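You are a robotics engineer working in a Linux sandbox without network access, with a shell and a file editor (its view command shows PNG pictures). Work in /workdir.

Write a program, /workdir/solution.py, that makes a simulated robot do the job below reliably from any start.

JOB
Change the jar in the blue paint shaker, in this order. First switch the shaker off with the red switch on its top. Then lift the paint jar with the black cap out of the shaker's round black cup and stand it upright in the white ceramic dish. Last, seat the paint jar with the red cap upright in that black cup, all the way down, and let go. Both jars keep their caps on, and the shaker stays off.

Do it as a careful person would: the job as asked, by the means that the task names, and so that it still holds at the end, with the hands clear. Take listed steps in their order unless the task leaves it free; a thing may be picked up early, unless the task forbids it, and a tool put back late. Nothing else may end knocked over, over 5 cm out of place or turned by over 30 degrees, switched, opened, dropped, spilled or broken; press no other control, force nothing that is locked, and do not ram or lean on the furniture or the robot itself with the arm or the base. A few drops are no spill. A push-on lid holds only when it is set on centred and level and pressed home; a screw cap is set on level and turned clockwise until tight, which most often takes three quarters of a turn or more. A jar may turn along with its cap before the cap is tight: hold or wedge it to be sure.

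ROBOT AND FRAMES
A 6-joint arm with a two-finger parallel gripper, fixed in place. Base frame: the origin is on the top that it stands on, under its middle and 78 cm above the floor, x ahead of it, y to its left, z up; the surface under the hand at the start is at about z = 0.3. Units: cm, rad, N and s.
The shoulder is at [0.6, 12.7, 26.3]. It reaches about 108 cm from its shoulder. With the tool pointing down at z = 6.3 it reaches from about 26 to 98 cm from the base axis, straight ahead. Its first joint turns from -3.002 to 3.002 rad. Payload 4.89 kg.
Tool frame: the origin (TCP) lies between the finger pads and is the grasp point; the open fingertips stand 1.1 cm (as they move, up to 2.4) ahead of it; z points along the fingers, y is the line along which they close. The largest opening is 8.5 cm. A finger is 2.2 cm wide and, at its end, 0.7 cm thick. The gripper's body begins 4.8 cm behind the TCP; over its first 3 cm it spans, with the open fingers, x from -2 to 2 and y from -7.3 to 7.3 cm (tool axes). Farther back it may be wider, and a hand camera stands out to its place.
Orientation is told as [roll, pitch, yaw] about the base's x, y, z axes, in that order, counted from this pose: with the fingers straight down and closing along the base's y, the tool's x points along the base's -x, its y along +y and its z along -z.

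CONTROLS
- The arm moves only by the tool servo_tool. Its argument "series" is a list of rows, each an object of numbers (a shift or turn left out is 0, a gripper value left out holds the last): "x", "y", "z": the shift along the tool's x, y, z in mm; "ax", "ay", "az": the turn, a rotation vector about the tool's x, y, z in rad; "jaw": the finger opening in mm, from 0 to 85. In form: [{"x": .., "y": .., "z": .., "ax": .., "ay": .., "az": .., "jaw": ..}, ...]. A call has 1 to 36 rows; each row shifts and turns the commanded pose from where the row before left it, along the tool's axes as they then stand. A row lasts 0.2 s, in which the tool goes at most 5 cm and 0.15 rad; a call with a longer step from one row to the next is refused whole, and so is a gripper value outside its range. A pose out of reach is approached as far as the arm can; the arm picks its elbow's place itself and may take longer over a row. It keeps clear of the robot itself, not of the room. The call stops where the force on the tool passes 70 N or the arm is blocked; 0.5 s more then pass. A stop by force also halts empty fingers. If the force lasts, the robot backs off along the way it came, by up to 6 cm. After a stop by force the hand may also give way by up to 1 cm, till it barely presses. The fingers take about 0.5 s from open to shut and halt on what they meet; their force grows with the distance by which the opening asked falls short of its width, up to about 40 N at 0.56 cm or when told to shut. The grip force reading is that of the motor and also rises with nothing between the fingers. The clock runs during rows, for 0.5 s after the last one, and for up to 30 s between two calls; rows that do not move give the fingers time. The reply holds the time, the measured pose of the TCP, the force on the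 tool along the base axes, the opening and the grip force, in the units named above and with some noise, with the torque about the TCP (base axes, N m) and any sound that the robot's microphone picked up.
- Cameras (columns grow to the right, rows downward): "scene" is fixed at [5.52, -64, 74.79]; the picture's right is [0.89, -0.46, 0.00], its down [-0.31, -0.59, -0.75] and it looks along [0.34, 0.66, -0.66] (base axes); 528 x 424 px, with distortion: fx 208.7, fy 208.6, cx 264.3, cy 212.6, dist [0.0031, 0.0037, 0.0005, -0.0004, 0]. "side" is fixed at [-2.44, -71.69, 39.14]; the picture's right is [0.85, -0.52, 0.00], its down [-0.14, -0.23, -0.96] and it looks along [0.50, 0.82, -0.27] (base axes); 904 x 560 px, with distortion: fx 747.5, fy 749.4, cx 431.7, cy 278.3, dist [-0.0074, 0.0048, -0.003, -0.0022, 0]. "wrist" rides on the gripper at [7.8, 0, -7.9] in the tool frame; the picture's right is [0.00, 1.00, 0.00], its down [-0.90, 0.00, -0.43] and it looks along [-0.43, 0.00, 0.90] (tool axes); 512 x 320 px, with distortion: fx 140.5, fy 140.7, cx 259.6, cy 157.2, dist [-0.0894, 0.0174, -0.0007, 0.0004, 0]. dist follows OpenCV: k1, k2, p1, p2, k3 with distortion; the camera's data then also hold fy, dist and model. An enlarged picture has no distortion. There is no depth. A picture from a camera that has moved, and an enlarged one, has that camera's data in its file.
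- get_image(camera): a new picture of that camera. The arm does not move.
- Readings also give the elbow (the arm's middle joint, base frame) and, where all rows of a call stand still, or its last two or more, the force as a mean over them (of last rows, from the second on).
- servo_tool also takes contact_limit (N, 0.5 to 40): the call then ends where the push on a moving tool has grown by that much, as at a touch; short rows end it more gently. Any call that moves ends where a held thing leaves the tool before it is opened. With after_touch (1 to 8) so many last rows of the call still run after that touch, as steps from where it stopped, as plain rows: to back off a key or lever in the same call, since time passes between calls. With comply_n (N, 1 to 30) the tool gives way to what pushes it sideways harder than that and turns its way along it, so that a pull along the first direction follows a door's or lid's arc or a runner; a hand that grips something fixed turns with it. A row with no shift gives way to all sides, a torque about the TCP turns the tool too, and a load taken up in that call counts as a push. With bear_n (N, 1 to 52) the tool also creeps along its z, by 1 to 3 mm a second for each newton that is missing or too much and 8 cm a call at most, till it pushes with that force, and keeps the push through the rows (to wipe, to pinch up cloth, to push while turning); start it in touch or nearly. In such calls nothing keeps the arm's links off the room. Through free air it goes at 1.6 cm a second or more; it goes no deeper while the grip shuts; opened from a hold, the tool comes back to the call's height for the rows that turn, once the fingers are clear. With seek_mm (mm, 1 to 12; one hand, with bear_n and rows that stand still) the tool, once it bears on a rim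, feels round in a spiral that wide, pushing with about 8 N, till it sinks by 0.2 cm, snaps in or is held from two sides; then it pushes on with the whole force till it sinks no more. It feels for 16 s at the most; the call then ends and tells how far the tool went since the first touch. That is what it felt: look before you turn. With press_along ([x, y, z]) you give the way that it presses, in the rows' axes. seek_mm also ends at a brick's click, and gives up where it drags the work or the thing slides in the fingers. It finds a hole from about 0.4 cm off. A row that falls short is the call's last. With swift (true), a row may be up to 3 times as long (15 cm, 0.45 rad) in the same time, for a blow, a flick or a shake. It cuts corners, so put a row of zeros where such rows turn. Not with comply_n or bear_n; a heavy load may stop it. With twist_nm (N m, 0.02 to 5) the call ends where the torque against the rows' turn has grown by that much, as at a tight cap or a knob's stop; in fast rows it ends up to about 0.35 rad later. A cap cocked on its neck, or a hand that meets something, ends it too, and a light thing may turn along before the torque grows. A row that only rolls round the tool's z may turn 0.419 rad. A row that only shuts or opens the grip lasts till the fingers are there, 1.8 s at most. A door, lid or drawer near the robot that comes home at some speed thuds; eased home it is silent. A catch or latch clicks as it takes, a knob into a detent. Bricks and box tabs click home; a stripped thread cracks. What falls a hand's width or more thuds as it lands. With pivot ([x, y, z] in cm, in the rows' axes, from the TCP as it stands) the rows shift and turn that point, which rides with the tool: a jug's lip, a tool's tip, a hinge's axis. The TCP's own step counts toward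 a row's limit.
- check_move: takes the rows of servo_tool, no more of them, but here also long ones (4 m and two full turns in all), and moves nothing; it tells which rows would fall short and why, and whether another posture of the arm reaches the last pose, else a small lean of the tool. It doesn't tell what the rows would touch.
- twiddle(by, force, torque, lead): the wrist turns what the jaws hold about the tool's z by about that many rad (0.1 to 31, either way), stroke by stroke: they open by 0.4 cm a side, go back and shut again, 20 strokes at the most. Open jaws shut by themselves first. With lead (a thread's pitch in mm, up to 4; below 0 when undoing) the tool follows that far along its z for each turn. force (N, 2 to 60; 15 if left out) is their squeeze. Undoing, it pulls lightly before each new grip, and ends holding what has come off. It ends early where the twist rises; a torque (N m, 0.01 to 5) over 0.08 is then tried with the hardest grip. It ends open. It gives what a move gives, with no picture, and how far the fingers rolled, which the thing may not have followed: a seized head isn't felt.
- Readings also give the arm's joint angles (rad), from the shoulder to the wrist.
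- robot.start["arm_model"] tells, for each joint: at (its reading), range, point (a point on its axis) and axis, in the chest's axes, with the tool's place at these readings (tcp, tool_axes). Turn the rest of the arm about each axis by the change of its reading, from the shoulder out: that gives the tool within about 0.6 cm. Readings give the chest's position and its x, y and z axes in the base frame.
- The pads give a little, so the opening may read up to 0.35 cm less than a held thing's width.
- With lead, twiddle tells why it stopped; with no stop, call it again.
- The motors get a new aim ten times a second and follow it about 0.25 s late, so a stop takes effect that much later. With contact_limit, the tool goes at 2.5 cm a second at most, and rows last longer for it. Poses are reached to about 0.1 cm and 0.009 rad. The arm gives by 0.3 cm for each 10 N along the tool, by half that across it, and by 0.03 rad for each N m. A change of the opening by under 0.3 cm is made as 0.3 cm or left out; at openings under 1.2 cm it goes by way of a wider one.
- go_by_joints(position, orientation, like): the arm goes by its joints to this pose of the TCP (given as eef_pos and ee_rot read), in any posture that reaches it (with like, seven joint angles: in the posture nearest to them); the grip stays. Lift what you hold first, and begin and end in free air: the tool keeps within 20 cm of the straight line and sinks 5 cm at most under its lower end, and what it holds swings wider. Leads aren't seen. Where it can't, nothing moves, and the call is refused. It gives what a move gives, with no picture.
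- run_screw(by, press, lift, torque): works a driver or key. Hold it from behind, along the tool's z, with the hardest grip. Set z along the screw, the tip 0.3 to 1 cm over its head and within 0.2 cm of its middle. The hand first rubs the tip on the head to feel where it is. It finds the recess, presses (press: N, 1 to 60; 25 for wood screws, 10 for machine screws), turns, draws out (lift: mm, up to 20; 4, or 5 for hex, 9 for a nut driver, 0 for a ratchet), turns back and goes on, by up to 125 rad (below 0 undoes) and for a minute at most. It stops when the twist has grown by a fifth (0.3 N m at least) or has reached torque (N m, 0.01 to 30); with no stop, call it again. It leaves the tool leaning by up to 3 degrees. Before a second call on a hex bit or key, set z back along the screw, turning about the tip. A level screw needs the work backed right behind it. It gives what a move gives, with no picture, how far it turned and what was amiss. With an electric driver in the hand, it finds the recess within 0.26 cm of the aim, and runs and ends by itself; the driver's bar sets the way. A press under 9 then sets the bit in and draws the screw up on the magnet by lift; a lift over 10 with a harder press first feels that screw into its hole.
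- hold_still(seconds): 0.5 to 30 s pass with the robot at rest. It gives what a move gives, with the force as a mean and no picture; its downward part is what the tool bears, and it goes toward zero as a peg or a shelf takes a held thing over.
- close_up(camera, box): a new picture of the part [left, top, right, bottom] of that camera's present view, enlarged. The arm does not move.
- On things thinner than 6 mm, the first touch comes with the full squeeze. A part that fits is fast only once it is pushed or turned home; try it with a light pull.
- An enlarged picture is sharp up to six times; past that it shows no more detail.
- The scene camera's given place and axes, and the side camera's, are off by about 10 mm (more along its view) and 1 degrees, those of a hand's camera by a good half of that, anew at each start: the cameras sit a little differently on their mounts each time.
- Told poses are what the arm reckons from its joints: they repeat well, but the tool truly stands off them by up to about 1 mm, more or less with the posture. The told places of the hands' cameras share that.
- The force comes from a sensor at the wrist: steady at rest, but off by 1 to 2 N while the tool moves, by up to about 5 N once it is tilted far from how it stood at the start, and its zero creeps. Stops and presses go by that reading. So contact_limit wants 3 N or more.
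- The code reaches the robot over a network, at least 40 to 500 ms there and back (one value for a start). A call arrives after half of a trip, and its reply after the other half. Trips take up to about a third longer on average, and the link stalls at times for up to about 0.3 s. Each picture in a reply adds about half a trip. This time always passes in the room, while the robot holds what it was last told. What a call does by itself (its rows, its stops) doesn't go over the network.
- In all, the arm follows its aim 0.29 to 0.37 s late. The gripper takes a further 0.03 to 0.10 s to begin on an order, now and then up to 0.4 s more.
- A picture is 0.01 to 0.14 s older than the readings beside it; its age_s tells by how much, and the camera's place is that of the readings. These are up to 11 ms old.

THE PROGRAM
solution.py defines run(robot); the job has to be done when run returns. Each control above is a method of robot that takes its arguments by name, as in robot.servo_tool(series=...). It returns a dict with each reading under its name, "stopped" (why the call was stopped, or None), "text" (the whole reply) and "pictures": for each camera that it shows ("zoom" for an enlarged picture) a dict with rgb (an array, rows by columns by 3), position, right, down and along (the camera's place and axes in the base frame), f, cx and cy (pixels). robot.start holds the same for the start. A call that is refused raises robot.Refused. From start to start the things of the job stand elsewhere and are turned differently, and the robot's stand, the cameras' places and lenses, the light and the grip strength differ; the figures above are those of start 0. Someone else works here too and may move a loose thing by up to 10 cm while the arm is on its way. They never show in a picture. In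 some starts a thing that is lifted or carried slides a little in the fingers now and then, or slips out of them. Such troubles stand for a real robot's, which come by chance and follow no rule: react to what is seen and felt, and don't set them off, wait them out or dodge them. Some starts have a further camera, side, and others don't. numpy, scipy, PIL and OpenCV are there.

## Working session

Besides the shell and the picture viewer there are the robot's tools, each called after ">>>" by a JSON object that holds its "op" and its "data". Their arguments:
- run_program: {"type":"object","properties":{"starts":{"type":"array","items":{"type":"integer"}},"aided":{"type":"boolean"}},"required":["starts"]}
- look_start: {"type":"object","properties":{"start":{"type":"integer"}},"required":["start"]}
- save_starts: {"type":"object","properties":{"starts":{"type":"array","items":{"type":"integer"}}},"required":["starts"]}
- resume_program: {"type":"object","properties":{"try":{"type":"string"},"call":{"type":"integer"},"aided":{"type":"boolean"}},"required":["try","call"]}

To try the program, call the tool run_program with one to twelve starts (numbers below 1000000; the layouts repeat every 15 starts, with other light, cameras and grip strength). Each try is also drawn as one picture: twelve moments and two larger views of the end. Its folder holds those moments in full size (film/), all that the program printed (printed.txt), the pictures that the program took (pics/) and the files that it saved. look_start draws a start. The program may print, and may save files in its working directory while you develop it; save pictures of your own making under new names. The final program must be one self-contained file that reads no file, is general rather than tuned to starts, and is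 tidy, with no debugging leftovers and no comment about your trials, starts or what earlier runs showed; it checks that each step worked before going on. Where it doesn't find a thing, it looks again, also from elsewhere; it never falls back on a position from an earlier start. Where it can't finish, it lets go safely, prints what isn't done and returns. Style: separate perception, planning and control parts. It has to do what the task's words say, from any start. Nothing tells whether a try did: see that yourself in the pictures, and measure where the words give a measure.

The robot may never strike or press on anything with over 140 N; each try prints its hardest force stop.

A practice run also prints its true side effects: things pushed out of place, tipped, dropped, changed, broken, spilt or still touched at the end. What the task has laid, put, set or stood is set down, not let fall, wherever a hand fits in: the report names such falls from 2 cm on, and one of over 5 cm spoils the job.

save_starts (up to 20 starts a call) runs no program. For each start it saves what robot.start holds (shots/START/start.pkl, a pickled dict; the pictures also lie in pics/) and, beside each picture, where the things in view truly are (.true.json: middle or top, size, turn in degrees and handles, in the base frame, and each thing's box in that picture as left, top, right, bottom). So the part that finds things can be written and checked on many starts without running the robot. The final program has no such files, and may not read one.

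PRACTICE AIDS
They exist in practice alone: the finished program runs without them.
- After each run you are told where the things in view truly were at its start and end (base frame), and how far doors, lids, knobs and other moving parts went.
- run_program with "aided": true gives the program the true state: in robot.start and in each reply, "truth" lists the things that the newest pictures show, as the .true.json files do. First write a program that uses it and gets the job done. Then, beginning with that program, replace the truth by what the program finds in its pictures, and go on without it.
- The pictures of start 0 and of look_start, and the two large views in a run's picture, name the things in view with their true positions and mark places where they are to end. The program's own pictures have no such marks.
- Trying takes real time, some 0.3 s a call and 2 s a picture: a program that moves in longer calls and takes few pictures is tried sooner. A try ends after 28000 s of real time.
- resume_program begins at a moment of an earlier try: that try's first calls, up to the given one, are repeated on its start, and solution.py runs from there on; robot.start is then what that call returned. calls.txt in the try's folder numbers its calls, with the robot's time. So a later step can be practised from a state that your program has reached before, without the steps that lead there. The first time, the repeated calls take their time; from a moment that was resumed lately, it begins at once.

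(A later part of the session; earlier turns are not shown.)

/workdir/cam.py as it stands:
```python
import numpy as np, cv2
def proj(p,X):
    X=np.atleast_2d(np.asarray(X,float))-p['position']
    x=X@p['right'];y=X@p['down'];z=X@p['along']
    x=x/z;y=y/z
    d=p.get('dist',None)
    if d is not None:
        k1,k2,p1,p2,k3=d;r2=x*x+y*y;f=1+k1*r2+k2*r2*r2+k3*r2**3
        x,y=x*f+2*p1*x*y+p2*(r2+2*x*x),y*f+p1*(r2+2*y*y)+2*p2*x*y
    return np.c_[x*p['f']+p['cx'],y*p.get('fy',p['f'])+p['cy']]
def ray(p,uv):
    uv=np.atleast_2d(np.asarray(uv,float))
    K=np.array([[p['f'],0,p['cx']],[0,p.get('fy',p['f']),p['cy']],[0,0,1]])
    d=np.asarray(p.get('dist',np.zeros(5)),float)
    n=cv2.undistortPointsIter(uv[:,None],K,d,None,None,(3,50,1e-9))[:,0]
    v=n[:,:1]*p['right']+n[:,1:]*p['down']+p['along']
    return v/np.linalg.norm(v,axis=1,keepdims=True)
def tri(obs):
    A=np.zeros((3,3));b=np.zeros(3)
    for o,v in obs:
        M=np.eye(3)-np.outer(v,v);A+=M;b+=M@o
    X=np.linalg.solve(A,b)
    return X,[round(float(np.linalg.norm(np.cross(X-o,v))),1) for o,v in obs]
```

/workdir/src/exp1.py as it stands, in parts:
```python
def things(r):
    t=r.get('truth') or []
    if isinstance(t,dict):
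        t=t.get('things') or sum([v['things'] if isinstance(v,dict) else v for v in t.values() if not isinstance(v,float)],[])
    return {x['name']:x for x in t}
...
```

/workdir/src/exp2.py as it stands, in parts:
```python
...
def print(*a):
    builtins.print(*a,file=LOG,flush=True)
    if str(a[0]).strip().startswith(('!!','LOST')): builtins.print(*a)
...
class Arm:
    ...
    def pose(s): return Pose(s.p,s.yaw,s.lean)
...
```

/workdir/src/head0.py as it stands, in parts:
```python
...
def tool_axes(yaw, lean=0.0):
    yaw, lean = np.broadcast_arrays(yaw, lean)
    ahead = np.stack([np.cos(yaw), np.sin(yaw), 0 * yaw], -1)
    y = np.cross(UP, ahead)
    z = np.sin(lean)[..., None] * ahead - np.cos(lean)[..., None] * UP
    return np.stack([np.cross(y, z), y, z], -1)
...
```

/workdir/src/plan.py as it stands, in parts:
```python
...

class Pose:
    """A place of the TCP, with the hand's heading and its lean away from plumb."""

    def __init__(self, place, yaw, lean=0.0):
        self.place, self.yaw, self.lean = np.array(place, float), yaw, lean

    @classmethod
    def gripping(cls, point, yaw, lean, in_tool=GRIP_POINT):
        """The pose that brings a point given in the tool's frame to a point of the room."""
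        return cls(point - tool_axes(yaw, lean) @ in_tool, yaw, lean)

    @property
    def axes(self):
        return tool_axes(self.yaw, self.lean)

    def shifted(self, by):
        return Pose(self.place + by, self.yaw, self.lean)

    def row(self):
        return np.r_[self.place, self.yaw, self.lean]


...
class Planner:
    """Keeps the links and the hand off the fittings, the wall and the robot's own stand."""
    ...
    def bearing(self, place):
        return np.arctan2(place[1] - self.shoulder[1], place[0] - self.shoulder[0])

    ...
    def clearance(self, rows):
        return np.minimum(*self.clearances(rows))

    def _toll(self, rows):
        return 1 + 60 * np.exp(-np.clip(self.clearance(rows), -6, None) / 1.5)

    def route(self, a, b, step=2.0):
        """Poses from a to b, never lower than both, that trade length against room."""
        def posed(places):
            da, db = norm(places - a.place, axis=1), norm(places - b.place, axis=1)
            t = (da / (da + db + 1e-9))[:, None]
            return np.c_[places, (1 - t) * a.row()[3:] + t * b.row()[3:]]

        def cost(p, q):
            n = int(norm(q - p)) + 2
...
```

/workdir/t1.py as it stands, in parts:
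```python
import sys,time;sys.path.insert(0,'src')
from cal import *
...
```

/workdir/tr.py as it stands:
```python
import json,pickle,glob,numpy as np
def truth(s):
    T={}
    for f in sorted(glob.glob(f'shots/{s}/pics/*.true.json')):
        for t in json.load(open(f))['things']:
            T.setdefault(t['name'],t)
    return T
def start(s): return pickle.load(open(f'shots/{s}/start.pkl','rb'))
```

```bash
cd /workdir; mkdir -p old; mv src/view.py src/cal.py src/edge.py src/find.py src/shk.py src/jar.py src/base0.py src/exp1.py src/exp2.py src/head0.py old/; cp src/plan.py old/; sed -i "s#sys.path.insert(0,'src')#sys.path.insert(0,'old')#" t1.py t_cal.py
cat > src/a_head.py <<'EOF'
"""Changes the jar in the paint shaker.

Switches the shaker off, moves the black-capped jar from its cup to the dish and seats the
red-capped jar in the cup. Lengths are in cm and angles in rad. The shaker's frame has its
origin on the bench under the cup, its x toward the shaker's back and its z up.
"""
from itertools import combinations

import cv2
import numpy as np
from numpy.linalg import norm
from scipy.ndimage import maximum_filter
from scipy.optimize import least_squares
from scipy.sparse import coo_matrix
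from scipy.sparse.csgraph import dijkstra
from scipy.spatial.transform import Rotation

UP = np.array([0.0, 0.0, 1.0])

# Shapes of the things.
HOUSING = np.array([[-7.1, -5.0, 0.0], [3.9, 5.0, 4.8]])
ROCKER = np.array([-5.05, -2.7, 5.3])
CUP_FLOOR, CUP_RIM = 5.6, 7.7
JAR_HEIGHT, JAR_RADIUS, CAP_RADIUS = 4.77, 1.75, 1.58
DISH_FLOOR, DISH_RIM, DISH_RADIUS = 0.4, 2.5, 5.0

# The bench, in the shaker's frame.
WALL_BEHIND_SHAKER = 11.0
OPEN_BENCH = np.array([[-65.0, -30.0, 0.0], [-25.0, 25.0, 0.0]])

# The robot: its stand in the base frame, and capsules round the hand in the tool's frame.
STAND = np.array([[-10.5, -21.5, 0.0], [16.0, 12.0, 10.8]])
HAND_PARTS = [((3.7, 0, -11.5), (8.5, 0, -9.4), 2.4), ((-5, 0, -8), (-5, 0, -10.5), 2.2),
              ((0, -5.2, -5.5), (0, 5.2, -5.5), 2.2), ((0, -3.2, -1), (0, 3.2, -1), 1.6)]

# How a jar is held and carried.
GRIP_POINT = np.array([0.0, 0.0, 1.2])
GRIP_BELOW_TOP = 0.6
GRIP_LEAN = 0.25
CARRY_HEIGHT = 13.8
JAW_OPEN_MM = 54


class Trouble(Exception):
    """A part of the job did not go as it should."""


def unit(v):
    v = np.asarray(v, float)
    return v / norm(v, axis=-1, keepdims=True)


def wrapped(angle):
    return (angle + np.pi) % (2 * np.pi) - np.pi


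def at_height(point, z):
    return np.array([point[0], point[1], z], float)


def apart(a, b):
    """The level distance of two points."""
    return np.hypot(a[0] - b[0], a[1] - b[1])


def lattice(low, high, counts):
    return np.stack(np.meshgrid(*map(np.linspace, low, high, counts)), -1).reshape(-1, len(low))


def ring(radius, start=0.0, end=2 * np.pi, count=60):
    """Points of a level arc about the origin."""
    turn = start + (end - start) * (np.arange(count) + 0.5) / count
    return radius * np.stack([np.cos(turn), np.sin(turn), 0 * turn], -1)


class Frame:
    """A place on the bench and a turn about the plumb line."""

    def __init__(self, origin, yaw):
        self.origin, self.yaw = at_height(origin, 0), yaw
        self.axes = Rotation.from_euler("z", yaw).as_matrix()

    def to_base(self, points):
        return self.origin + np.asarray(points, float) @ self.axes.T

    def from_base(self, points):
        return (points - self.origin) @ self.axes
EOF
cat > src/b_see.py <<'EOF'


# ---------------------------------------------------------------- perception

class View:
    """A picture with the geometry of its camera; mount is a correction in the camera's own axes."""

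    def __init__(self, picture, mount=(0.0,) * 6):
        self.rgb = np.ascontiguousarray(picture["rgb"])
        self.size = np.array(self.rgb.shape[1::-1])
        told = np.array([picture["right"], picture["down"], picture["along"]], float).T
        self.place = picture["position"] + told @ mount[:3]
        self.axes = told @ Rotation.from_rotvec(mount[3:]).as_matrix()
        self.focal = np.array([picture["f"], picture.get("fy", picture["f"])])
        self.middle = np.array([picture["cx"], picture["cy"]]) - 0.5
        self.dist = np.array(picture.get("dist", np.zeros(5)), float)

    def project(self, points):
        local = (points - self.place) @ self.axes
        x, y = np.moveaxis(local[..., :2] / np.maximum(local[..., 2:], 1e-3), -1, 0)
        k1, k2, p1, p2, k3 = self.dist
        rr = np.minimum(x * x + y * y, 9.0)
        radial = 1 + rr * (k1 + rr * (k2 + rr * k3))
        bent = [x * radial + 2 * p1 * x * y + p2 * (rr + 2 * x * x),
                y * radial + p1 * (rr + 2 * y * y) + 2 * p2 * x * y]
        return np.clip(np.stack(bent, -1) * self.focal + self.middle, -9999, 9999)

    def sees(self, points, margin=0):
        pixels = self.project(points)
        return ((pixels >= margin) & (pixels <= self.size - 1 - margin)).all(-1)

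    def sample(self, image, points):
        """The image's values where a list or a table of points falls."""
        pixels = self.project(points).astype(np.float32)
        values = cv2.remap(image, pixels.reshape(len(pixels), -1, 2), None, cv2.INTER_LINEAR)
        return values.reshape(pixels.shape[:-1] + image.shape[2:])

    def log_colour(self, blur):
        return np.log(cv2.GaussianBlur(self.rgb.astype(np.float32), (0, 0), blur) + 10)

    def facing(self, point):
        """Axes at a point: level and toward the camera, across that, and up."""
        toward = unit(at_height(self.place - point, 0) + [1e-6, 0, 0])
        return np.c_[toward, np.cross(UP, toward), UP]

    def silhouette(self, points, count):
        """Points spread evenly along the outline of a convex body, given points of its surface."""
        pixels = self.project(points)
        hull = cv2.convexHull(pixels.astype(np.float32), returnPoints=False)[:, 0]
        hull = np.r_[hull, hull[0]]
        run = np.r_[0, np.cumsum(norm(np.diff(pixels[hull], axis=0), axis=1))]
        even = np.linspace(0, run[-1], count, endpoint=False)
        return np.array([np.interp(even, run, column) for column in points[hull].T]).T


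class Edges:
    """Tells how well outlines follow the colour steps in a view."""

    def __init__(self, view, blur):
        self.view, self.reach, self.image = view, 1.2 * blur, view.log_colour(blur)

    def score(self, outlines):
        """A value from 0 to 1 for each case; an outline is a table of points with a row for each case."""
        return np.concatenate([self._steps(outline) for outline in outlines], axis=1).mean(1)

    def _steps(self, outline):
        pixels = self.view.project(outline)
        along = np.gradient(pixels, axis=1)
        across = self.reach * along[..., ::-1] * [1, -1] / (norm(along, axis=-1, keepdims=True) + 1e-9)
        a, b = (cv2.remap(self.image, (pixels + side * across).astype(np.float32), None, cv2.INTER_LINEAR,
                          borderMode=cv2.BORDER_REPLICATE) for side in (1, -1))
        step = norm(a - b, axis=-1)
        return step / (step + 0.2) * ((pixels > 0) & (pixels < self.view.size - 1)).all(-1)


def best_of(score, rows):
    values = np.concatenate([score(part) for part in np.array_split(rows, len(rows) // 4000 + 1)])
    return rows[np.argmax(values)], values.max()


def climb(score, guess, span, counts=9, rounds=5):
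    """The best parameters near a guess and their score, by ever finer grids; score takes rows of them."""
    best, span = np.array(guess, float), np.array(span, float)
    for _ in range(rounds):
        counts = np.where(span > 0, counts, 1)
        best, value = best_of(score, lattice(best - span, best + span, counts))
        span, counts = span * 2.2 / np.maximum(counts - 1, 1), 5
    return best, value


def tints(view):
    """For each pixel, how much it looks like each of the job's colours."""
    def ramp(values, low, high):
        return np.clip((values - low) / (high - low), 0, 1).astype(np.float32)

    r, g, b = np.moveaxis(view.log_colour(0.7), -1, 0)
    return {"blue": ramp(b - r, -0.05, 0.15) * ramp(b - g, 0.45, 0.3),
            "red": ramp(r - g, 0.4, 0.65) * ramp(g - b, 0.85, 0.6),
            "black": ramp(np.maximum(r, b) - np.percentile(r, 80), -0.45, -0.7)}


def level_grid(middle, half, pitch):
    """A square table of points in the level plane through middle."""
    ticks = np.arange(-half, half + pitch / 2, pitch)
    x, y = np.meshgrid(ticks, ticks)
    return np.stack([x, y, 0 * x], -1) + middle


def peaks(values, grid, least, count):
    """The places of the highest local maxima, best first."""
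    found = (values == maximum_filter(values, 11)) & (values > least)
    return grid[found][np.argsort(-values[found])[:count]]


def correlate(values, kernel):
    return cv2.filter2D(values.astype(np.float32), -1, kernel.astype(np.float32), borderType=cv2.BORDER_CONSTANT)


def blobs(view, tint, radius, middle, half, count):
    """Places on middle's level where a tinted disc of about this radius stands out."""
    grid = level_grid(middle, half, radius / 4)
    plan, seen = view.sample(tint, grid), view.sees(grid)
    reach = norm(level_grid(0, 7, 1), axis=-1)
    inner, outer = (correlate(plan * seen, mask) / np.maximum(correlate(seen, mask), 0.6 * mask.sum())
                    for mask in (reach <= 3.6, (reach > 5) & (reach <= 7)))
    return peaks(inner - outer, grid, 0.2, count)


def circles(view, radius, middle, half, count):
    """Places on middle's level round which edges follow a circle of this radius."""
    grid = level_grid(middle, half, radius / 12)
    plan = np.log(cv2.GaussianBlur(view.sample(view.rgb, grid).astype(np.float32), (0, 0), 1.0) + 10)
    slope = np.gradient(plan, axis=1) + 1j * np.gradient(plan, axis=0)
    field = (slope ** 2).sum(-1) / ((abs(slope) ** 2).sum(-1) + 0.05 ** 2) * view.sees(grid, 3)
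    spoke = level_grid(0, 14, 1) @ [1, 1j, 0]
    band = np.clip(1.5 - abs(abs(spoke) - 12), 0, 1)
    kernel = np.exp(2j * np.angle(spoke)) * band / band.sum()
    return peaks(correlate(field.real, kernel.real) + correlate(field.imag, kernel.imag), grid, 0.35, count)


def placed(points, rows):
    """Points of a thing's own frame in the base frame, once for each row of (x, y, yaw)."""
    flat = (points[:, 0] + 1j * points[:, 1]) * np.exp(1j * rows[:, 2:3]) + rows[:, :1] + 1j * rows[:, 1:2]
    return np.stack([flat.real, flat.imag, np.broadcast_to(points[:, 2], flat.shape)], -1)


def shared_specks(first, second, grid):
    """Rays, each in its camera's axes, to specks that both views show near the grid's level."""
    def texture(view):
        grey = np.log(view.sample(view.rgb, grid).astype(np.float32).mean(2) + 10)
        band = cv2.GaussianBlur(grey, (0, 0), 1.2) - cv2.GaussianBlur(grey, (0, 0), 8)
        return (128 + 120 * np.tanh(5 * band)).astype(np.uint8)

    def flow(source, target, cells):
        return cv2.calcOpticalFlowPyrLK(source, target, cells, None, winSize=(21, 21), maxLevel=4)[0]

    a, b = texture(first), texture(second)
    shared = (first.sees(grid, 15) & second.sees(grid, 15)).astype(np.uint8)
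    corners = cv2.goodFeaturesToTrack(a, 250, 0.03, 10, mask=shared, blockSize=7)
    if corners is None:
        return np.zeros((2, 0, 3))
    found = flow(a, b, corners)
    good = norm(flow(b, a, found) - corners, axis=2)[:, 0] < 0.5
    steps = np.array([grid[0, 1], grid[1, 0]]) - grid[0, 0]
    return [(grid[0, 0] + cells[good, 0] @ steps - view.place) @ view.axes
            for view, cells in ((first, corners), (second, found))]


def fit_mount(pictures, spot):
    """How the wrist camera sits off its told place, from views of one spot; None if they disagree."""
    grid, mount = level_grid(spot, 18, 0.07), np.zeros(6)
    pairs = list(combinations(range(len(pictures)), 2))

    def misses(trial, specks):
        views = [View(picture, trial) for picture in pictures]
        gaps = [unit(np.cross(a @ views[i].axes.T, b @ views[j].axes.T)) @ (views[i].place - views[j].place)
                for (i, j), (a, b) in zip(pairs, specks)]
        return np.concatenate(gaps + [trial / [30, 30, 30, 0.6, 0.6, 0.6]])

    for _ in range(3):
        specks = [shared_specks(View(pictures[i], mount), View(pictures[j], mount), grid) for i, j in pairs]
        fit = least_squares(misses, mount, args=(specks,), loss="cauchy", f_scale=0.03,
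                            x_scale=[1, 1, 1, 0.03, 0.03, 0.03])
        mount = fit.x
    return mount if np.sum(abs(fit.fun) < 0.05) > max(60, 0.4 * len(fit.fun)) else None


def fit_shaker(view, guess):
    """The shaker's frame in a close-up, and how far its blue top, red rocker and black cup agree with it."""
    tint = tints(view)
    top = lattice((-6.2, -4.2, 4.7), (3.0, 4.2, 4.7), (7, 7, 1))
    parts = {"blue": top[(norm(top[:, :2], axis=1) > 2.9) & (norm(top - ROCKER, axis=1) > 1.6)],
             "red": ROCKER + lattice((-0.6, -0.4, 0), (0.6, 0.4, 0), (3, 2, 1)),
             "black": ring(1.9, count=10) + 6.5 * UP}

    def shares(rows):
        return np.array([view.sample(tint[name], placed(points, rows)).mean(1) for name, points in parts.items()])

    cases = lattice((-5, -5, -np.pi), (5, 5, np.pi), (21, 21, 49)) + at_height(guess, 0)
    best = best_of(lambda rows: [2, 1, 1] @ shares(rows), cases)[0]
    ball = np.vstack([ring(0.7 * np.cos(a), count=16) + 0.7 * np.sin(a) * UP for a in np.linspace(-1.5, 1.5, 9)])
    housing = (lattice(HOUSING[0] + 0.7, HOUSING[1] - 0.7, (2, 2, 2))[:, None] + ball).reshape(-1, 3)
    rocker = ROCKER + lattice((-1.0, -0.62, -0.5), (1.0, 0.62, 0.1), (2, 2, 2))
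    for blur, span in ((3.0, (0.9, 0.9, 0.15)), (1.3, (0.25, 0.25, 0.04))):
        edges, frame = Edges(view, blur), Frame(best, best[2])
        outlines = [frame.from_base(view.silhouette(frame.to_base(body), count))
                    for body, count in ((housing, 80), (rocker, 20))]
        best = climb(lambda rows: edges.score([placed(line, rows) for line in outlines]), best, span, rounds=4)[0]
    return Frame(best, best[2]), shares(best[None]).prod()


def fit_cup(view, guess):
    """The middle of the cup's mouth, from the near sides of its rim and its foot; None if they don't show."""
    axes, edges = view.facing(guess), Edges(view, 1.2)
    arcs = [(ring(radius, -half, half, count) + z * UP) @ axes.T for radius, z, half, count in
            ((2.33, CUP_RIM, 1.9, 40), (1.95, CUP_RIM, 1.5, 30), (2.33, 5.33, 1.3, 30))]
    best, fit = climb(lambda rows: edges.score([arc + rows[:, None] for arc in arcs]),
                      at_height(guess, 0), (0.7, 0.7, 0), 29)
    return at_height(best, CUP_RIM) if fit > 0.3 else None


def fit_cap(view, colour, guess, aside, rise):
    """The middle of a level cap's top within aside of the guess's ray and rise of its height, or None."""
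    axes = view.facing(guess)
    axes[:, 2] = (view.place - guess) / (view.place - guess)[2]
    rim, disc = ring(CAP_RADIUS), np.vstack([ring(0.6, count=6), ring(1.3, count=14)])
    tint = tints(view)[colour]

    def score(edges, rows):
        tops = (guess + rows @ axes.T)[:, None]
        return edges.score([tops + rim]) + 0.3 * view.sample(tint, tops + disc).mean(1)

    coarse, fine = Edges(view, 2.2), Edges(view, 1.2)
    span = np.array([aside, aside, rise])
    best = climb(lambda rows: score(coarse, rows), np.zeros(3), span, 2 * (span / [0.2, 0.2, 0.6]).astype(int) + 3, 2)[0]
    top = guess + axes @ climb(lambda rows: score(fine, rows), best, (0.15, 0.15, 0.5), 7)[0]
    on, inside, outside = fine.score([top + np.array([1, 0.85, 1.15])[:, None, None] * rim])
    return top if on - (inside + outside) / 2 > 0.2 and view.sample(tint, top + disc).mean() > 0.6 else None


def fit_held_jar(view, guess, hinge):
    """The middle of a gripped jar's top and the jar's axis; it can tip only about the level hinge."""
    axes = np.c_[np.cross(hinge, UP), hinge, UP]
    to_near_side = view.facing(guess).T @ axes
    outlines = [ring(CAP_RADIUS, count=48)] + [(ring(radius, -1.2, 1.2, 20) - drop * UP) @ to_near_side
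                                               for radius, drop in ((1.66, 1.43), (1.75, 2.86), (1.78, 4.32))]

    def score(edges, rows):
        tipped = Rotation.from_rotvec(rows[:, 3:] * [0, -1, 0]).as_matrix()
        fit = edges.score([guess + (line @ tipped + rows[:, None, :3]) @ axes.T for line in outlines])
        return fit - 0.15 * abs(rows[:, 3])

    coarse, fine = Edges(view, 2.5), Edges(view, 1.2)
    rough = [climb(lambda rows: score(coarse, rows), np.zeros(4), span, rounds=2)[0]
             for span in ((0.6, 0.3, 1.0, 0), (0.8, 0.3, 1.0, 0.4))]
    fits = [climb(lambda rows: score(fine, rows), row, (0.25, 0.1, 0.25, 0.05), 7, 4) for row in rough]
    best = max(fits, key=lambda fit: fit[1])[0]
    return guess + axes @ best[:3], Rotation.from_rotvec(best[3] * hinge).apply(UP)


def fit_dish(view, guess):
    """The middle of the dish's floor in a close-up, if a pale, even bowl of its size is there."""
    colour = view.log_colour(1.0)
    for middle in circles(view, DISH_RADIUS, at_height(guess, DISH_RIM), 9, 2):
        inside = view.sample(colour, np.vstack([ring(3.2), ring(4.0)]) + middle - UP)
        around = np.median(view.sample(colour, ring(7.5) + at_height(middle, 0)), axis=0)
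        r, g, b = np.median(inside, axis=0)
        even = np.median(abs(inside[:, 1] - g)) < 0.22
        if even and -0.45 < b - r < 0.15 and abs(r - g) < 0.2 and b > around[2] - 0.3:
            edges = Edges(view, 1.5)
            best = climb(lambda rows: edges.score([rows[:, None] + ring(DISH_RADIUS)]), middle, (0.4, 0.4, 0))[0]
            return at_height(best, DISH_FLOOR)
    return None


class Eyes:
    """Takes pictures and finds the job's things in them; a finder gives None where it finds nothing."""

    def __init__(self, robot, arm):
        self.robot, self.arm = robot, arm
        self.cameras = sorted(robot.start["pictures"], key=lambda name: name != "wrist")
        self.mounts = {camera: np.zeros(6) for camera in self.cameras}
        wrist = View(robot.start["pictures"]["wrist"])
        self.wrist_in_tool = arm.in_tool(wrist.place), arm.axes.T @ wrist.axes

    def look(self, camera="wrist"):
        return View(self.robot.get_image(camera=camera)["pictures"][camera], self.mounts[camera])

    def enlarged(self, point, half, camera="wrist"):
        """An enlarged picture that shows the room for about half cm above and below a point."""
        picture = dict(self.robot.start["pictures"][camera])
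        if camera == "wrist":
            place, axes = self.wrist_in_tool
            picture["position"] = self.arm.in_base(place)
            picture["right"], picture["down"], picture["along"] = (self.arm.axes @ axes).T
        view = View(picture, self.mounts[camera])
        share = 2.2 * half * view.focal[1] / norm(point - view.place) / view.size[1]
        reach = np.clip(share, 1 / 6, 1) * view.size / 2
        middle = np.clip(view.project(point), reach, view.size - reach)
        box = [int(round(side)) for side in np.r_[middle - reach, middle + reach]]
        return self.robot.close_up(camera=camera, box=box)["pictures"]["zoom"]

    def close_up(self, point, half, camera="wrist"):
        return View(self.enlarged(point, half, camera), self.mounts[camera])

    @staticmethod
    def _area(near, z):
        """Middle and half width of the level square to search: round a place, or all the arm can reach."""
        return (z * UP, 100) if near is None else (at_height(near, z), 20)

    def shaker(self, camera="wrist", near=None):
        """The shaker's frame and a weight for its worth."""
        view = self.look(camera)
        for place in blobs(view, tints(view)["blue"], 5.5, *self._area(near, 4), count=4):
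            frame, fit = fit_shaker(self.close_up(place + UP, 9, camera), place)
            if fit > 0.25:
                sight = view.place - place
                return frame, (fit * sight[2] / (sight @ sight)) ** 2
        return None

    def cup(self, shaker):
        return fit_cup(self.close_up(shaker.to_base(7 * UP), 4.5), shaker.to_base(CUP_RIM * UP))

    def dish(self, camera="wrist", near=None):
        for place in circles(self.look(camera), DISH_RADIUS, *self._area(near, DISH_RIM), count=3):
            dish = fit_dish(self.close_up(place, 10, camera), place)
            if dish is not None:
                return dish
        return None

    def cap(self, colour, guess):
        """The top of a standing jar that is expected close under the hand."""
        return fit_cap(self.close_up(guess - UP, 4.5), colour, guess, 1.0, 1.2)

    def jar(self, colour, camera="wrist", near=None):
        """The top of a jar that stands on the bench."""
        view = self.look(camera)
        for place in blobs(view, tints(view)[colour], JAR_RADIUS, *self._area(near, 5), count=4):
            top = fit_cap(self.close_up(place, 5, camera), colour, place, 2.0, 1.2 if near is not None else 0)
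            if top is not None:
                return top
        return None

    def held_jar(self, colour, view):
        """The foot and the axis of the jar in the fingers."""
        guess = self.arm.in_base(GRIP_POINT) + GRIP_BELOW_TOP * UP
        top, axis = fit_held_jar(view, guess, unit(at_height(self.arm.axes[:, 1], 0)))
        if view.sample(tints(view)[colour], top + ring(1.0)).mean() < 0.3:
            return None
        return top - JAR_HEIGHT * axis, axis
EOF
python - <<'EOF'
s=open('/workdir/old/plan.py').read()
s=s.replace('''class Pose:''','''def tool_axes(yaw, lean):
    """The tool's axes when its fingers lean from plumb toward the heading yaw."""
    yaw, lean = np.broadcast_arrays(yaw, lean)
    ahead = np.stack([np.cos(yaw), np.sin(yaw), 0 * yaw], -1)
    y = np.cross(UP, ahead)
    z = np.sin(lean)[..., None] * ahead - np.cos(lean)[..., None] * UP
    return np.stack([np.cross(y, z), y, z], -1)


class Pose:''',1)
s=s.replace('''    def route(self''','''    def grip_pose(self, point, turn=0.0):
        """A pose that grips at a point, headed so that there is room there and at carrying height."""
        wanted = self.bearing(point) + turn
        yaws = self.bearing(point) + np.radians(np.arange(-120, 121, 10))
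        toll = sum(self._toll(np.array([Pose.gripping(p, yaw, GRIP_LEAN).row() for yaw in yaws]))
                   for p in (point, at_height(point, max(point[2], CARRY_HEIGHT))))
        return Pose.gripping(point, yaws[np.argmin(toll + 2 * (yaws - wanted) ** 2)], GRIP_LEAN)

    def lookouts(self, count=3):
        """For a few roomy spots over the open bench, poses that view the spot from different sides."""
        def poses(spot):
            return [Pose(spot + z * UP, self.bearing(spot) + turn, lean)
                    for turn, lean, z in ((-0.8, 0, 24), (0, 0.45, 18), (0.8, 0, 24), (0, -0.2, 17))]

        spots = self.shaker.to_base(lattice(*OPEN_BENCH, (9, 12, 1)))
        toll = np.array([self._toll(np.array([pose.row() for pose in poses(spot)])).max() for spot in spots])
        cost = toll + 0.03 * norm(spots - spots.mean(0), axis=1) + 0.03 * abs(norm(spots[:, :2], axis=1) - 55)
        chosen = []
        for i in np.argsort(cost):
            if toll[i] < 8 and all(apart(spots[i], other) > 15 for other in chosen):
                chosen.append(spots[i])
        return [poses(spot) for spot in chosen[:count]]

    def route(self''',1)
open('/workdir/src/c_plan.py','w').write(s)
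EOF
rm src/plan.py
cat > t12.py <<'EOF'
exec(''.join(open(f'src/{n}.py').read() for n in('a_head','b_see','c_plan')))
from tr import start,truth
from bench import frame
np.set_printoptions(precision=1,suppress=True,linewidth=200,sign=' ')
for s in (0,1,2,3,7,9,10,13,14):
    o,R=frame(s);F=Frame(o,np.arctan2(R[0,1],R[0,0]));P=Planner(start(s),F);T=truth(s);out=[]
    for n,z in(('black paint jar',9.8),('thinner dish',4.6),('red paint jar',4.5)):
        p=at_height(T[n]['centre'],z);g=P.grip_pose(p)
        out.append((round(np.degrees(g.yaw-F.yaw)),P.clearance(np.array([g.row(),g.shifted((13.8-z)*UP).row()]))))
    print(s,*out,P.clearance(np.array([Pose(F.to_base([-6,-3,z]),F.yaw).row() for z in(7,14.5)])),[(F.from_base(L[0].place)[:2],P.clearance(np.array([p.row() for p in L])).min().round(1).item()) for L in P.lookouts()])
EOF
python t12.py
```

```text
0 (94, array([ 2.8,  2.1])) (-70, array([ 8.6,  6.1])) (-43, array([ 10.1,   6.2])) [ 2.2  1. ] [(array([-60., -20.]), 9.2), (array([-45., -25.]), 8.3), (array([-30., -30.]), 8.6)]
1 (93, array([ 3. ,  2.3])) (-113, array([ 7.4,  7.3])) (-43, array([ 10.1,   6.2])) [ 2.2  1. ] [(array([-60., -20.]), 9.2), (array([-45., -25.]), 8.3), (array([-30., -30.]), 8.6)]
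2 (38, array([ 6.6,  6.6])) (94, array([ 24.8,  25.9])) (23, array([  8.6,  12.5])) [ 9.8  9.6] [(array([-45.,   0.]), 15.4), (array([-60.,  10.]), 23.2), (array([-30., -10.]), 9.5)]
3 (93, array([ 3. ,  2.3])) (-86, array([ 15.4,  12.3])) (-43, array([ 10.1,   6.2])) [ 2.2  1. ] [(array([-60., -20.]), 9.2), (array([-45., -25.]), 8.3), (array([-30., -30.]), 8.6)]
7 (37, array([ 4.9,  4.4])) (-228, array([ 4. ,  6.2])) (-60, array([ 12.9,   8.3])) [ 5.1  4.1] [(array([-50., -20.]), 9.8), (array([-65., -25.]), 14.8), (array([-35., -25.]), 9.9)]
9 (93, array([ 3.1,  2.3])) (-99, array([ 18.2,  15.3])) (-43, array([ 10.1,   6.2])) [ 2.2  1. ] [(array([-60., -20.]), 9.2), (array([-45., -25.]), 8.3), (array([-30., -30.]), 8.6)]
10 (38, array([ 7.1,  7.1])) (93, array([ 19.7,  20.7])) (23, array([  8.5,  12.5])) [ 9.8  9.6] [(array([-45.,   0.]), 15.4), (array([-60.,  10.]), 23.2), (array([-30., -10.]), 9.5)]
13 (94, array([ 2.9,  2.1])) (-90, array([ 16.5,  14.2])) (-43, array([ 10.1,   6.2])) [ 2.2  1. ] [(array([-60., -20.]), 9.2), (array([-45., -25.]), 8.3), (array([-30., -30.]), 8.6)]
14 (38, array([ 6.7,  6.7])) (99, array([ 10.5,  11.6])) (23, array([  8.6,  12.5])) [ 9.8  9.6] [(array([-45.,   0.]), 15.4), (array([-60.,  10.]), 23.2), (array([-30., -10.]), 9.5)]
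```

```bash
cd /workdir; cat > t13.py <<'EOF'
exec(''.join(open(f'src/{n}.py').read() for n in('a_head','b_see','c_plan')))
from tr import start,truth
from bench import frame
np.set_printoptions(precision=1,suppress=True,linewidth=200,sign=' ')
for s in (0,7,2):
    o,R=frame(s);F=Frame(o,np.arctan2(R[0,1],R[0,0]));P=Planner(start(s),F)
    for lean in (-.15,0,.15,.25):
        print(s,lean,[P.clearance(np.array([Pose(F.to_base([-6.5,-2.7,z]),F.yaw+k*np.pi/2,lean).row() for z in(7.5,13,14.5)])) for k in(-1,0,1)])
EOF
python t13.py
```

```text
0 -0.15 [array([ 3.1,  2.1,  1.8]), array([ 2. ,  1. ,  0.8]), array([ 1.1,  0.2,  0.1])]
0 0 [array([ 2. ,  1.1,  0.9]), array([ 2. ,  1.1,  0.9]), array([ 2. ,  1.1,  0.9])]
0 0.15 [array([ 1.1,  0.2,  0.1]), array([ 2.3,  1.4,  1.2]), array([ 3.1,  2.1,  1.8])]
0 0.25 [array([ 0.5, -0.3, -0.4]), array([ 2.7,  1.7,  1.4]), array([ 3.8,  2.8,  2.6])]
7 -0.15 [array([ 5.9,  5. ,  4.9]), array([ 4.8,  3.8,  3.2]), array([ 4. ,  3.4,  3.3])]
7 0 [array([ 4.9,  4.1,  4. ]), array([ 4.9,  4.1,  4. ]), array([ 4.9,  4.1,  4. ])]
7 0.15 [array([ 4. ,  3.4,  3.3]), array([ 5.3,  4.5,  4.3]), array([ 5.9,  5. ,  4.9])]
7 0.25 [array([ 3.5,  2.9,  2.8]), array([ 5.6,  4.8,  4.5]), array([ 6.6,  5.7,  5.5])]
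2 -0.15 [array([ 10.1,   9.9,   8.6]), array([ 7.5,  7.6,  7.5]), array([ 10.1,  10.1,   9.2])]
2 0 [array([ 10.1,  10.1,   9.8]), array([ 10.3,  10.3,   9.8]), array([ 10.1,  10.1,   9.8])]
2 0.15 [array([ 10.1,  10.1,   9.2]), array([ 11.6,  11. ,   9.9]), array([ 10.1,   9.9,   8.6])]
2 0.25 [array([ 10.1,   9.8,   8.4]), array([ 12.4,  10.5,   9.3]), array([ 10.1,   9.7,   8.3])]
```

```bash
cd /workdir; cat > src/d_act.py <<'EOF'


# ---------------------------------------------------------------- control

class Arm:
    """Moves the hand, and notices where a move falls short or a jar leaves the fingers."""

    def __init__(self, robot):
        self.robot, self.reading, self.holding = robot, robot.start, False

    @property
    def axes(self):
        return Rotation.from_euler("xyz", self.reading["ee_rot"]).as_matrix() @ np.diag([-1.0, 1.0, -1.0])

    @property
    def pose(self):
        _, y, z = self.axes.T
        joints = self.reading["joint angles"]
        wound = joints[0] - joints[-1]
        yaw = wound + wrapped(np.arctan2(-y[0], y[1]) - wound)
        return Pose(self.reading["eef_pos"], yaw, np.arctan2(z[0] * np.cos(yaw) + z[1] * np.sin(yaw), -z[2]))

    def in_base(self, point):
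        return self.reading["eef_pos"] + self.axes @ point

    def in_tool(self, point):
        return (point - self.reading["eef_pos"]) @ self.axes

    def servo(self, rows, **options):
        self.reading = self.robot.servo_tool(series=rows, **options)
        self._check_hold()
        return self.reading["stopped"]

    def wait(self, seconds):
        self.reading = self.robot.hold_still(seconds=seconds)
        self._check_hold()

    def _check_hold(self):
        if self.holding and self.reading["opening"] < 2.5:
            self.holding = False
            raise Trouble("the jar slipped out of the fingers")

    def _rows(self, poses, speed, eased):
        """Servo rows along the poses at a speed in cm/s."""
        path = np.array([pose.row() for pose in [self.pose] + poses])
        legs = np.diff(path, axis=0)
        needs = np.maximum(norm(legs[:, :3], axis=1) / (0.2 * speed), norm(legs[:, 3:], axis=1) / 0.12)
        run = np.r_[0, np.cumsum(needs + 1e-9)]
        pace = np.ones(int(run[-1]) + 1)
        if eased and len(pace) > 2:
            pace = np.r_[1 / 3, 2 / 3, pace[2:], 2 / 3, 1 / 3]
        stations = np.array([np.interp(np.cumsum(pace) / pace.sum() * run[-1], run, column) for column in path.T]).T
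        rows, place, axes = [], path[0, :3], self.axes
        for station in stations:
            next_axes = tool_axes(*station[3:])
            step = np.r_[10 * (station[:3] - place) @ axes, Rotation.from_matrix(axes.T @ next_axes).as_rotvec()]
            rows.append(dict(zip(("x", "y", "z", "ax", "ay", "az"), map(float, step))))
            place, axes = station[:3], next_axes
        return rows

    def _run(self, rows, **options):
        """Runs rows, as many to a call as it takes; tells whether one was stopped."""
        return any(self.servo(rows[i:i + 36], **options) for i in range(0, len(rows), 36))

    def _check_arrival(self, pose):
        miss = self.pose.row() - pose.row()
        if norm(miss[:3]) > 0.8 or norm(miss[3:]) > 0.08:
            raise Trouble("the arm did not get to its aim")

    def move(self, poses, speed=12.0):
        """Goes through free air."""
        if self._run(self._rows(poses, speed, eased=True)):
            raise Trouble("the arm was stopped on its way")
        self._check_arrival(poses[-1])

    def feel(self, pose, force, speed=1.5):
        """Goes slowly toward a pose; tells whether it touched something first."""
        touched = self._run(self._rows([pose], speed, eased=False), contact_limit=force)
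        if not touched:
            self._check_arrival(pose)
        return touched

    def creep(self, pose):
        """Goes slowly to a pose among things, none of which it should touch."""
        if self.feel(pose, 8, speed=2.5):
            raise Trouble("the hand met something")

    def rise_to(self, z):
        """Goes straight up until the grip point is at least this high."""
        missing = z - self.in_base(GRIP_POINT)[2]
        if missing > 0.3:
            self.move([self.pose.shifted(missing * UP)], speed=6)

    def jaws(self, opening_mm):
        self.holding = False
        self.servo([{"jaw": opening_mm}, {}, {}])

    def grip_jar(self):
        self.jaws(0)
        if not 2.9 < self.reading["opening"] < 3.7:
            raise Trouble("the fingers did not close on the jar")
        self.holding = True

    def seek_down(self):
        """Bears lightly downward and feels round for the hole under what it holds."""
        self.servo([{}, {}], bear_n=8, seek_mm=5, press_along=[float(part) for part in -UP @ self.axes])


class Job:
    """The steps of the job; each looks before it acts and checks what it did."""

    def __init__(self, robot):
        self.arm = Arm(robot)
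        self.eyes = Eyes(robot, self.arm)
        self.start = robot.start
        self.planner = None
        self.seen = {}

    # Getting about and finding things.

    def travel(self, pose):
        self.arm.rise_to(CARRY_HEIGHT - 1.5)
        self.arm.move(self.planner.route(self.arm.pose, pose))

    def hover(self, place, turn=0.0):
        self.travel(self.planner.grip_pose(at_height(place, CARRY_HEIGHT), turn))

    def survey(self):
        """Places the bench by the shaker, and calibrates the wrist camera over an open spot."""
        if self.planner is None:
            self.planner = Planner(self.start, self.first_sight_of_shaker())
        for poses in self.planner.lookouts():
            self.travel(Pose(poses[0].place, self.arm.pose.yaw, self.arm.pose.lean))
            spot, pictures = at_height(poses[0].place, 0.2), []
            for pose in poses:
                self.arm.move([pose])
                self.arm.wait(0.5)
                pictures.append(self.eyes.enlarged(spot, 0.52 * (pose.place[2] + 8)))
            mount = fit_mount(pictures, spot)
            if mount is not None:
                self.eyes.mounts["wrist"] = mount
                return
        raise Trouble("the wrist camera could not be calibrated")

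    def first_sight_of_shaker(self):
        """The shaker's frame as all cameras see it from the start; the hand turns if none does."""
        for turn in (0.0, 0.5, -1.0):
            if turn:
                here = self.arm.pose
                self.arm.creep(Pose(here.place, here.yaw + turn, here.lean))
            sights = [sight for sight in map(self.eyes.shaker, self.eyes.cameras) if sight is not None]
            if sights:
                best = max(sights, key=lambda sight: sight[1])[0]
                frames, weights = zip(*[sight for sight in sights if apart(sight[0].origin, best.origin) < 12])
                origin = np.average([frame.origin for frame in frames], axis=0, weights=weights)
                return Frame(origin, best.yaw + np.median([wrapped(frame.yaw - best.yaw) for frame in frames]))
        raise Trouble("the shaker is not to be seen")

    def spot(self, name, find):
        """Looks for a thing with every camera, from here and then from the lookouts."""
        for pose in [None] + [pose for poses in self.planner.lookouts() for pose in poses[::2]]:
            if pose is not None:
                self.travel(pose)
            for camera in self.eyes.cameras:
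                place = find(camera)
                if place is not None:
                    yield place
        raise Trouble(f"the {name} is not to be seen")

    def approach(self, name, find, turn=0.0):
        """Hovers over a thing, following it if it has been moved, and gives its place."""
        hints = self.spot(name, find)
        hint = self.seen.get(name)
        for _ in range(12):
            if hint is None:
                hint = next(hints)
            self.hover(hint, turn)
            place = find("wrist", hint)
            if place is not None and apart(place, hint) < 3:
                self.seen[name] = place
                return place
            hint = place
        raise Trouble(f"the {name} is not where it was seen")

    def approach_dish(self, turn=0.0):
        return self.approach("dish", self.eyes.dish, turn)

    def approach_shaker(self, pose_at):
        """Goes to the pose that pose_at gives for the shaker's frame, and gives that frame from close by."""
        def find(camera, near=None):
            sight = self.eyes.shaker(camera, near)
            return None if sight is None else sight[0]

        hints = self.spot("shaker", find)
        hint = self.seen.get("shaker", self.planner.shaker)
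        for _ in range(8):
            if hint is None:
                hint = next(hints)
            self.travel(pose_at(hint))
            frame = find("wrist", hint.origin)
            if frame is not None and apart(frame.origin, hint.origin) < 1.5 and abs(wrapped(frame.yaw - hint.yaw)) < 0.1:
                self.seen["shaker"] = frame
                return frame
            hint = frame
        raise Trouble("the shaker is not where it was seen")

    def approach_cup(self):
        """Hovers over the cup and gives the middle of its mouth."""
        shaker = self.approach_shaker(lambda frame: self.planner.grip_pose(frame.to_base(CARRY_HEIGHT * UP)))
        cup = self.eyes.cup(shaker)
        if cup is None:
            raise Trouble("the cup is not to be seen")
        return cup

    # The switch.

    def over_switch(self, shaker, z):
        heading = self.planner.bearing(shaker.origin)
        return Pose(shaker.to_base(at_height(ROCKER - [1.5, 0, 0], z)), heading + wrapped(shaker.yaw - heading))

    def shaker_is_still(self):
        """Whether the cup keeps its place over uneven spans of time."""
        cups = []
        for seconds in (0.8, 0.54, 0.61):
            self.arm.wait(seconds)
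            cups.append(self.eyes.cup(self.seen["shaker"]))
        return all(cup is not None for cup in cups) and max(apart(a, b) for a, b in combinations(cups, 2)) < 0.1

    def switch_off(self):
        """Presses the rocker's front end, which bears the O."""
        self.arm.jaws(0)
        shaker = self.approach_shaker(lambda frame: self.over_switch(frame, 13.5))
        self.arm.creep(self.over_switch(shaker, 9.0))
        pressed = self.arm.feel(self.over_switch(shaker, 7.0), 8, speed=0.8)
        self.arm.move([self.over_switch(shaker, 13.5)], speed=6)
        self.arm.jaws(JAW_OPEN_MM)
        if not (pressed and self.shaker_is_still()):
            raise Trouble("the shaker still runs")

    # Handling a jar.

    def pick_up(self, colour, top):
        """Takes a standing jar under the hand by its cap and lifts it to carrying height."""
        yaw = self.arm.pose.yaw
        self.arm.creep(Pose.gripping(top + 2.6 * UP, yaw, GRIP_LEAN))
        top = self.eyes.cap(colour, top)
        if top is None:
            raise Trouble(f"the {colour} cap is not under the hand")
        self.arm.creep(Pose.gripping(top + 2.0 * UP, yaw, GRIP_LEAN))
        self.arm.creep(Pose.gripping(top - GRIP_BELOW_TOP * UP, yaw, GRIP_LEAN))
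        between = self.eyes.cap(colour, top)
        if between is None or apart(between, top) > 0.7:
            raise Trouble(f"the {colour} cap is not between the fingers")
        self.arm.grip_jar()
        self.arm.creep(self.arm.pose.shifted(2.6 * UP))
        self.arm.rise_to(CARRY_HEIGHT)

    def foot_of_held_jar(self, colour):
        """Where the held jar's foot is, after leaning the hand to set right a jar that has tipped."""
        for _ in range(3):
            grip = self.arm.in_base(GRIP_POINT)
            held = self.eyes.held_jar(colour, self.eyes.close_up(grip - 2.5 * UP, 5))
            if held is None:
                raise Trouble(f"the {colour} jar is not seen in the fingers")
            foot, axis = held
            here = self.arm.pose
            tipped = axis @ [np.cos(here.yaw), np.sin(here.yaw), 0]
            if abs(tipped) < 0.12:
                break
            self.arm.creep(Pose.gripping(grip, here.yaw, here.lean + tipped))
        return foot

    def bring_foot(self, colour, aim):
        self.arm.creep(self.arm.pose.shifted(aim - self.foot_of_held_jar(colour)))

    def lower_onto(self, colour, floor):
        """Lowers the held jar until it touches; tells whether its foot is then on that floor."""
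        drop = self.foot_of_held_jar(colour)[2] - floor + 0.8
        touched = self.arm.feel(self.arm.pose.shifted(-drop * UP), 5, speed=1.2)
        return touched and self.foot_of_held_jar(colour)[2] < floor + 0.7

    def let_go(self):
        self.arm.jaws(JAW_OPEN_MM)
        self.arm.creep(self.arm.pose.shifted(2.6 * UP))

    def set_in_dish(self, colour):
        dish = self.approach_dish()
        self.bring_foot(colour, at_height(dish, DISH_RIM + 1.0))
        still = fit_dish(self.eyes.close_up(dish, 9), dish)
        if still is None or apart(still, dish) > 0.8:
            raise Trouble("the dish is not under the jar")
        if not self.lower_onto(colour, DISH_FLOOR):
            raise Trouble("the jar did not come to rest on the dish's floor")
        self.let_go()

    def set_in_cup(self, colour):
        cup = self.approach_cup()
        self.bring_foot(colour, cup + 0.9 * UP)
        for _ in range(3):
            cup = self.eyes.cup(self.seen["shaker"])
            if cup is None:
                raise Trouble("the cup is not under the jar")
            miss = at_height(cup - self.foot_of_held_jar(colour), 0)
            if norm(miss) < 0.08:
                break
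            self.arm.creep(self.arm.pose.shifted(miss))
        if not self.lower_onto(colour, CUP_FLOOR):
            self.arm.seek_down()
            if not self.lower_onto(colour, CUP_FLOOR):
                raise Trouble("the jar does not go down into the cup")
        self.let_go()

    def stands_at(self, colour, place, floor, leeway):
        """Whether the jar under the hand stands upright with its foot on that floor."""
        top = self.eyes.cap(colour, at_height(place, floor + JAR_HEIGHT))
        return top is not None and apart(top, place) < leeway and abs(top[2] - JAR_HEIGHT - floor) < 0.5

    # The two jars.

    def fetch(self, colour):
        """Finds the jar, in the cup or on the bench, and picks it up."""
        name = f"{colour} jar"
        if self.seen.get(name) is None and colour == "black" or self.seen.get("in cup") == colour:
            top = self.eyes.cap(colour, at_height(self.approach_cup(), CUP_FLOOR + JAR_HEIGHT))
        else:
            top = self.approach(name, lambda camera, near=None: self.eyes.jar(colour, camera, near))
        if top is None:
            raise Trouble(f"the {name} is not in the cup")
        self.pick_up(colour, top)

    def move_black_jar(self):
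        if not self.arm.holding:
            if "dish" not in self.seen:
                self.seen["dish"] = next(self.spot("dish", self.eyes.dish))
            self.fetch("black")
        self.set_in_dish("black")
        if not self.stands_at("black", self.seen["dish"], DISH_FLOOR, 1.2):
            raise Trouble("the black jar does not stand in the dish")

    def seat_red_jar(self):
        if not self.arm.holding:
            self.fetch("red")
        self.set_in_cup("red")
        if not self.stands_at("red", self.eyes.cup(self.seen["shaker"]), CUP_FLOOR, 0.6):
            raise Trouble("the red jar is not seated")

    def back_off(self):
        if not self.arm.holding:
            self.arm.jaws(JAW_OPEN_MM)
        self.arm.rise_to(CARRY_HEIGHT)


def run(robot):
    job = Job(robot)
    steps = [("find the way about the bench", job.survey), ("switch the shaker off", job.switch_off),
             ("stand the black jar in the dish", job.move_black_jar), ("seat the red jar in the cup", job.seat_red_jar)]
    for name, step in steps:
        for attempt in range(3):
            try:
                step()
                break
            except Trouble as trouble:
                print(f"{name}: {trouble}")
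                job.back_off()
        else:
            print("Not done:", name)
            return
    job.arm.rise_to(CARRY_HEIGHT + 1)
    print("Done.")
EOF
cat > src/z_dev.py <<'EOF'


# ---- development only: logging
import pickle as _pk, traceback as _tb, functools as _ft
_LOG = open('log.txt', 'w'); _SHOTS = []
def _fmt(x):
    if isinstance(x, Frame): return 'F(%.2f %.2f %.1f°)' % (*x.origin[:2], np.degrees(x.yaw))
    if isinstance(x, Pose): return 'P(%.2f %.2f %.2f y%.2f l%.2f)' % tuple(x.row())
    if isinstance(x, View): return 'V%d' % getattr(x, 'n', -1)
    if isinstance(x, np.ndarray): return np.array2string(x, precision=2, suppress_small=True, separator=' ').replace('\n', '') if x.size < 19 else 'arr'
    if isinstance(x, (tuple, list)): return '(' + ', '.join(map(_fmt, x[-4:])) + ')'
    if isinstance(x, (float, np.floating)): return '%.3g' % x
    if isinstance(x, (str, int, bool, np.bool_)) or x is None: return str(x)
    return '.'
def _log(*a): print(*a, file=_LOG, flush=True)
def _trace(f, name):
    @_ft.wraps(f)
    def g(*a, **k):
        r = f(*a, **k); _log('   ', name, *map(_fmt, a), '->', _fmt(r)); return r
    return g
def _enter(f, name):
    @_ft.wraps(f)
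    def g(*a, **k):
        _log('#', name, *map(_fmt, a[1:])); return f(*a, **k)
    return g
for _n in [n for n in list(globals()) if n.startswith('fit_')] + ['blobs', 'circles']: globals()[_n] = _trace(globals()[_n], _n)
for _n, _f in list(vars(Job).items()):
    if callable(_f) and not _n.startswith('_') and not isinstance(_f, staticmethod) and _n not in ('over_switch',): setattr(Job, _n, _enter(_f, _n))
_vi = View.__init__
def _vinit(self, picture, *a):
    _vi(self, picture, *a); self.n = picture.get('n', -1)
View.__init__ = _vinit
class _Proxy:
    def __init__(s, r): s.r = r; s.start = r.start; s.Refused = r.Refused; s.n = 0; s.last = r.start
    def __getattr__(s, name):
        def call(**k):
            if name == 'servo_tool' and '_meddle' in globals(): _meddle(s, k)
            r = getattr(s.r, name)(**k); s.n += 1
            if name in ('get_image', 'close_up'):
                p = list(r['pictures'].values())[0]; p['n'] = len(_SHOTS)
                _SHOTS.append(dict(tag=str(p['n']), cam=k['camera'], pic=dict(p, rgb=cv2.imencode('.png', p['rgb'])[1]), truth=r.get('truth'), read={a: b for a, b in s.last.items() if a not in ('pictures', 'arm_model', 'truth')}))
            else:
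                s.last = r
                _log('  [%d]' % s.n, name[:5], len(k.get('series', '')), k.get('contact_limit', ''), 't', r['time'], r['eef_pos'], 'F', r['wrist_force'], 'op', r['opening'], r['grasp_force'], (r['stopped'] or '')[:90], r.get('heard', ''), r['text'][:600] if 'seek_mm' in k else '')
            return r
        return call
_run = run
def run(robot):
    try: _run(_Proxy(robot))
    finally: _pk.dump(_SHOTS, open('shots.pkl', 'wb'))
_ti = Trouble.__init__
def _tinit(s, m): _ti(s, m); _log('!! TROUBLE', m)
Trouble.__init__ = _tinit
EOF
cat > mk.sh <<'EOF'
#!/bin/sh
cd /workdir; cat src/a_head.py src/b_see.py src/c_plan.py src/d_act.py > core.py
for x in "$@"; do :; done
cat core.py "$@" > solution.py; python -c "import ast;ast.parse(open('solution.py').read())"; wc -l core.py
EOF
chmod +x mk.sh; ./mk.sh src/z_dev.py; python -c "
from tr import *
print(start(0).keys())"
```

```text
1012 core.py
dict_keys(['stopped', 'text', 'time', 'eef_pos', 'ee_rot', 'wrist_force', 'ft_torque', 'opening', 'grasp_force', 'joint angles', 'elbow', 'chest position', 'chest axes', 'pictures', 'arm_model'])
```

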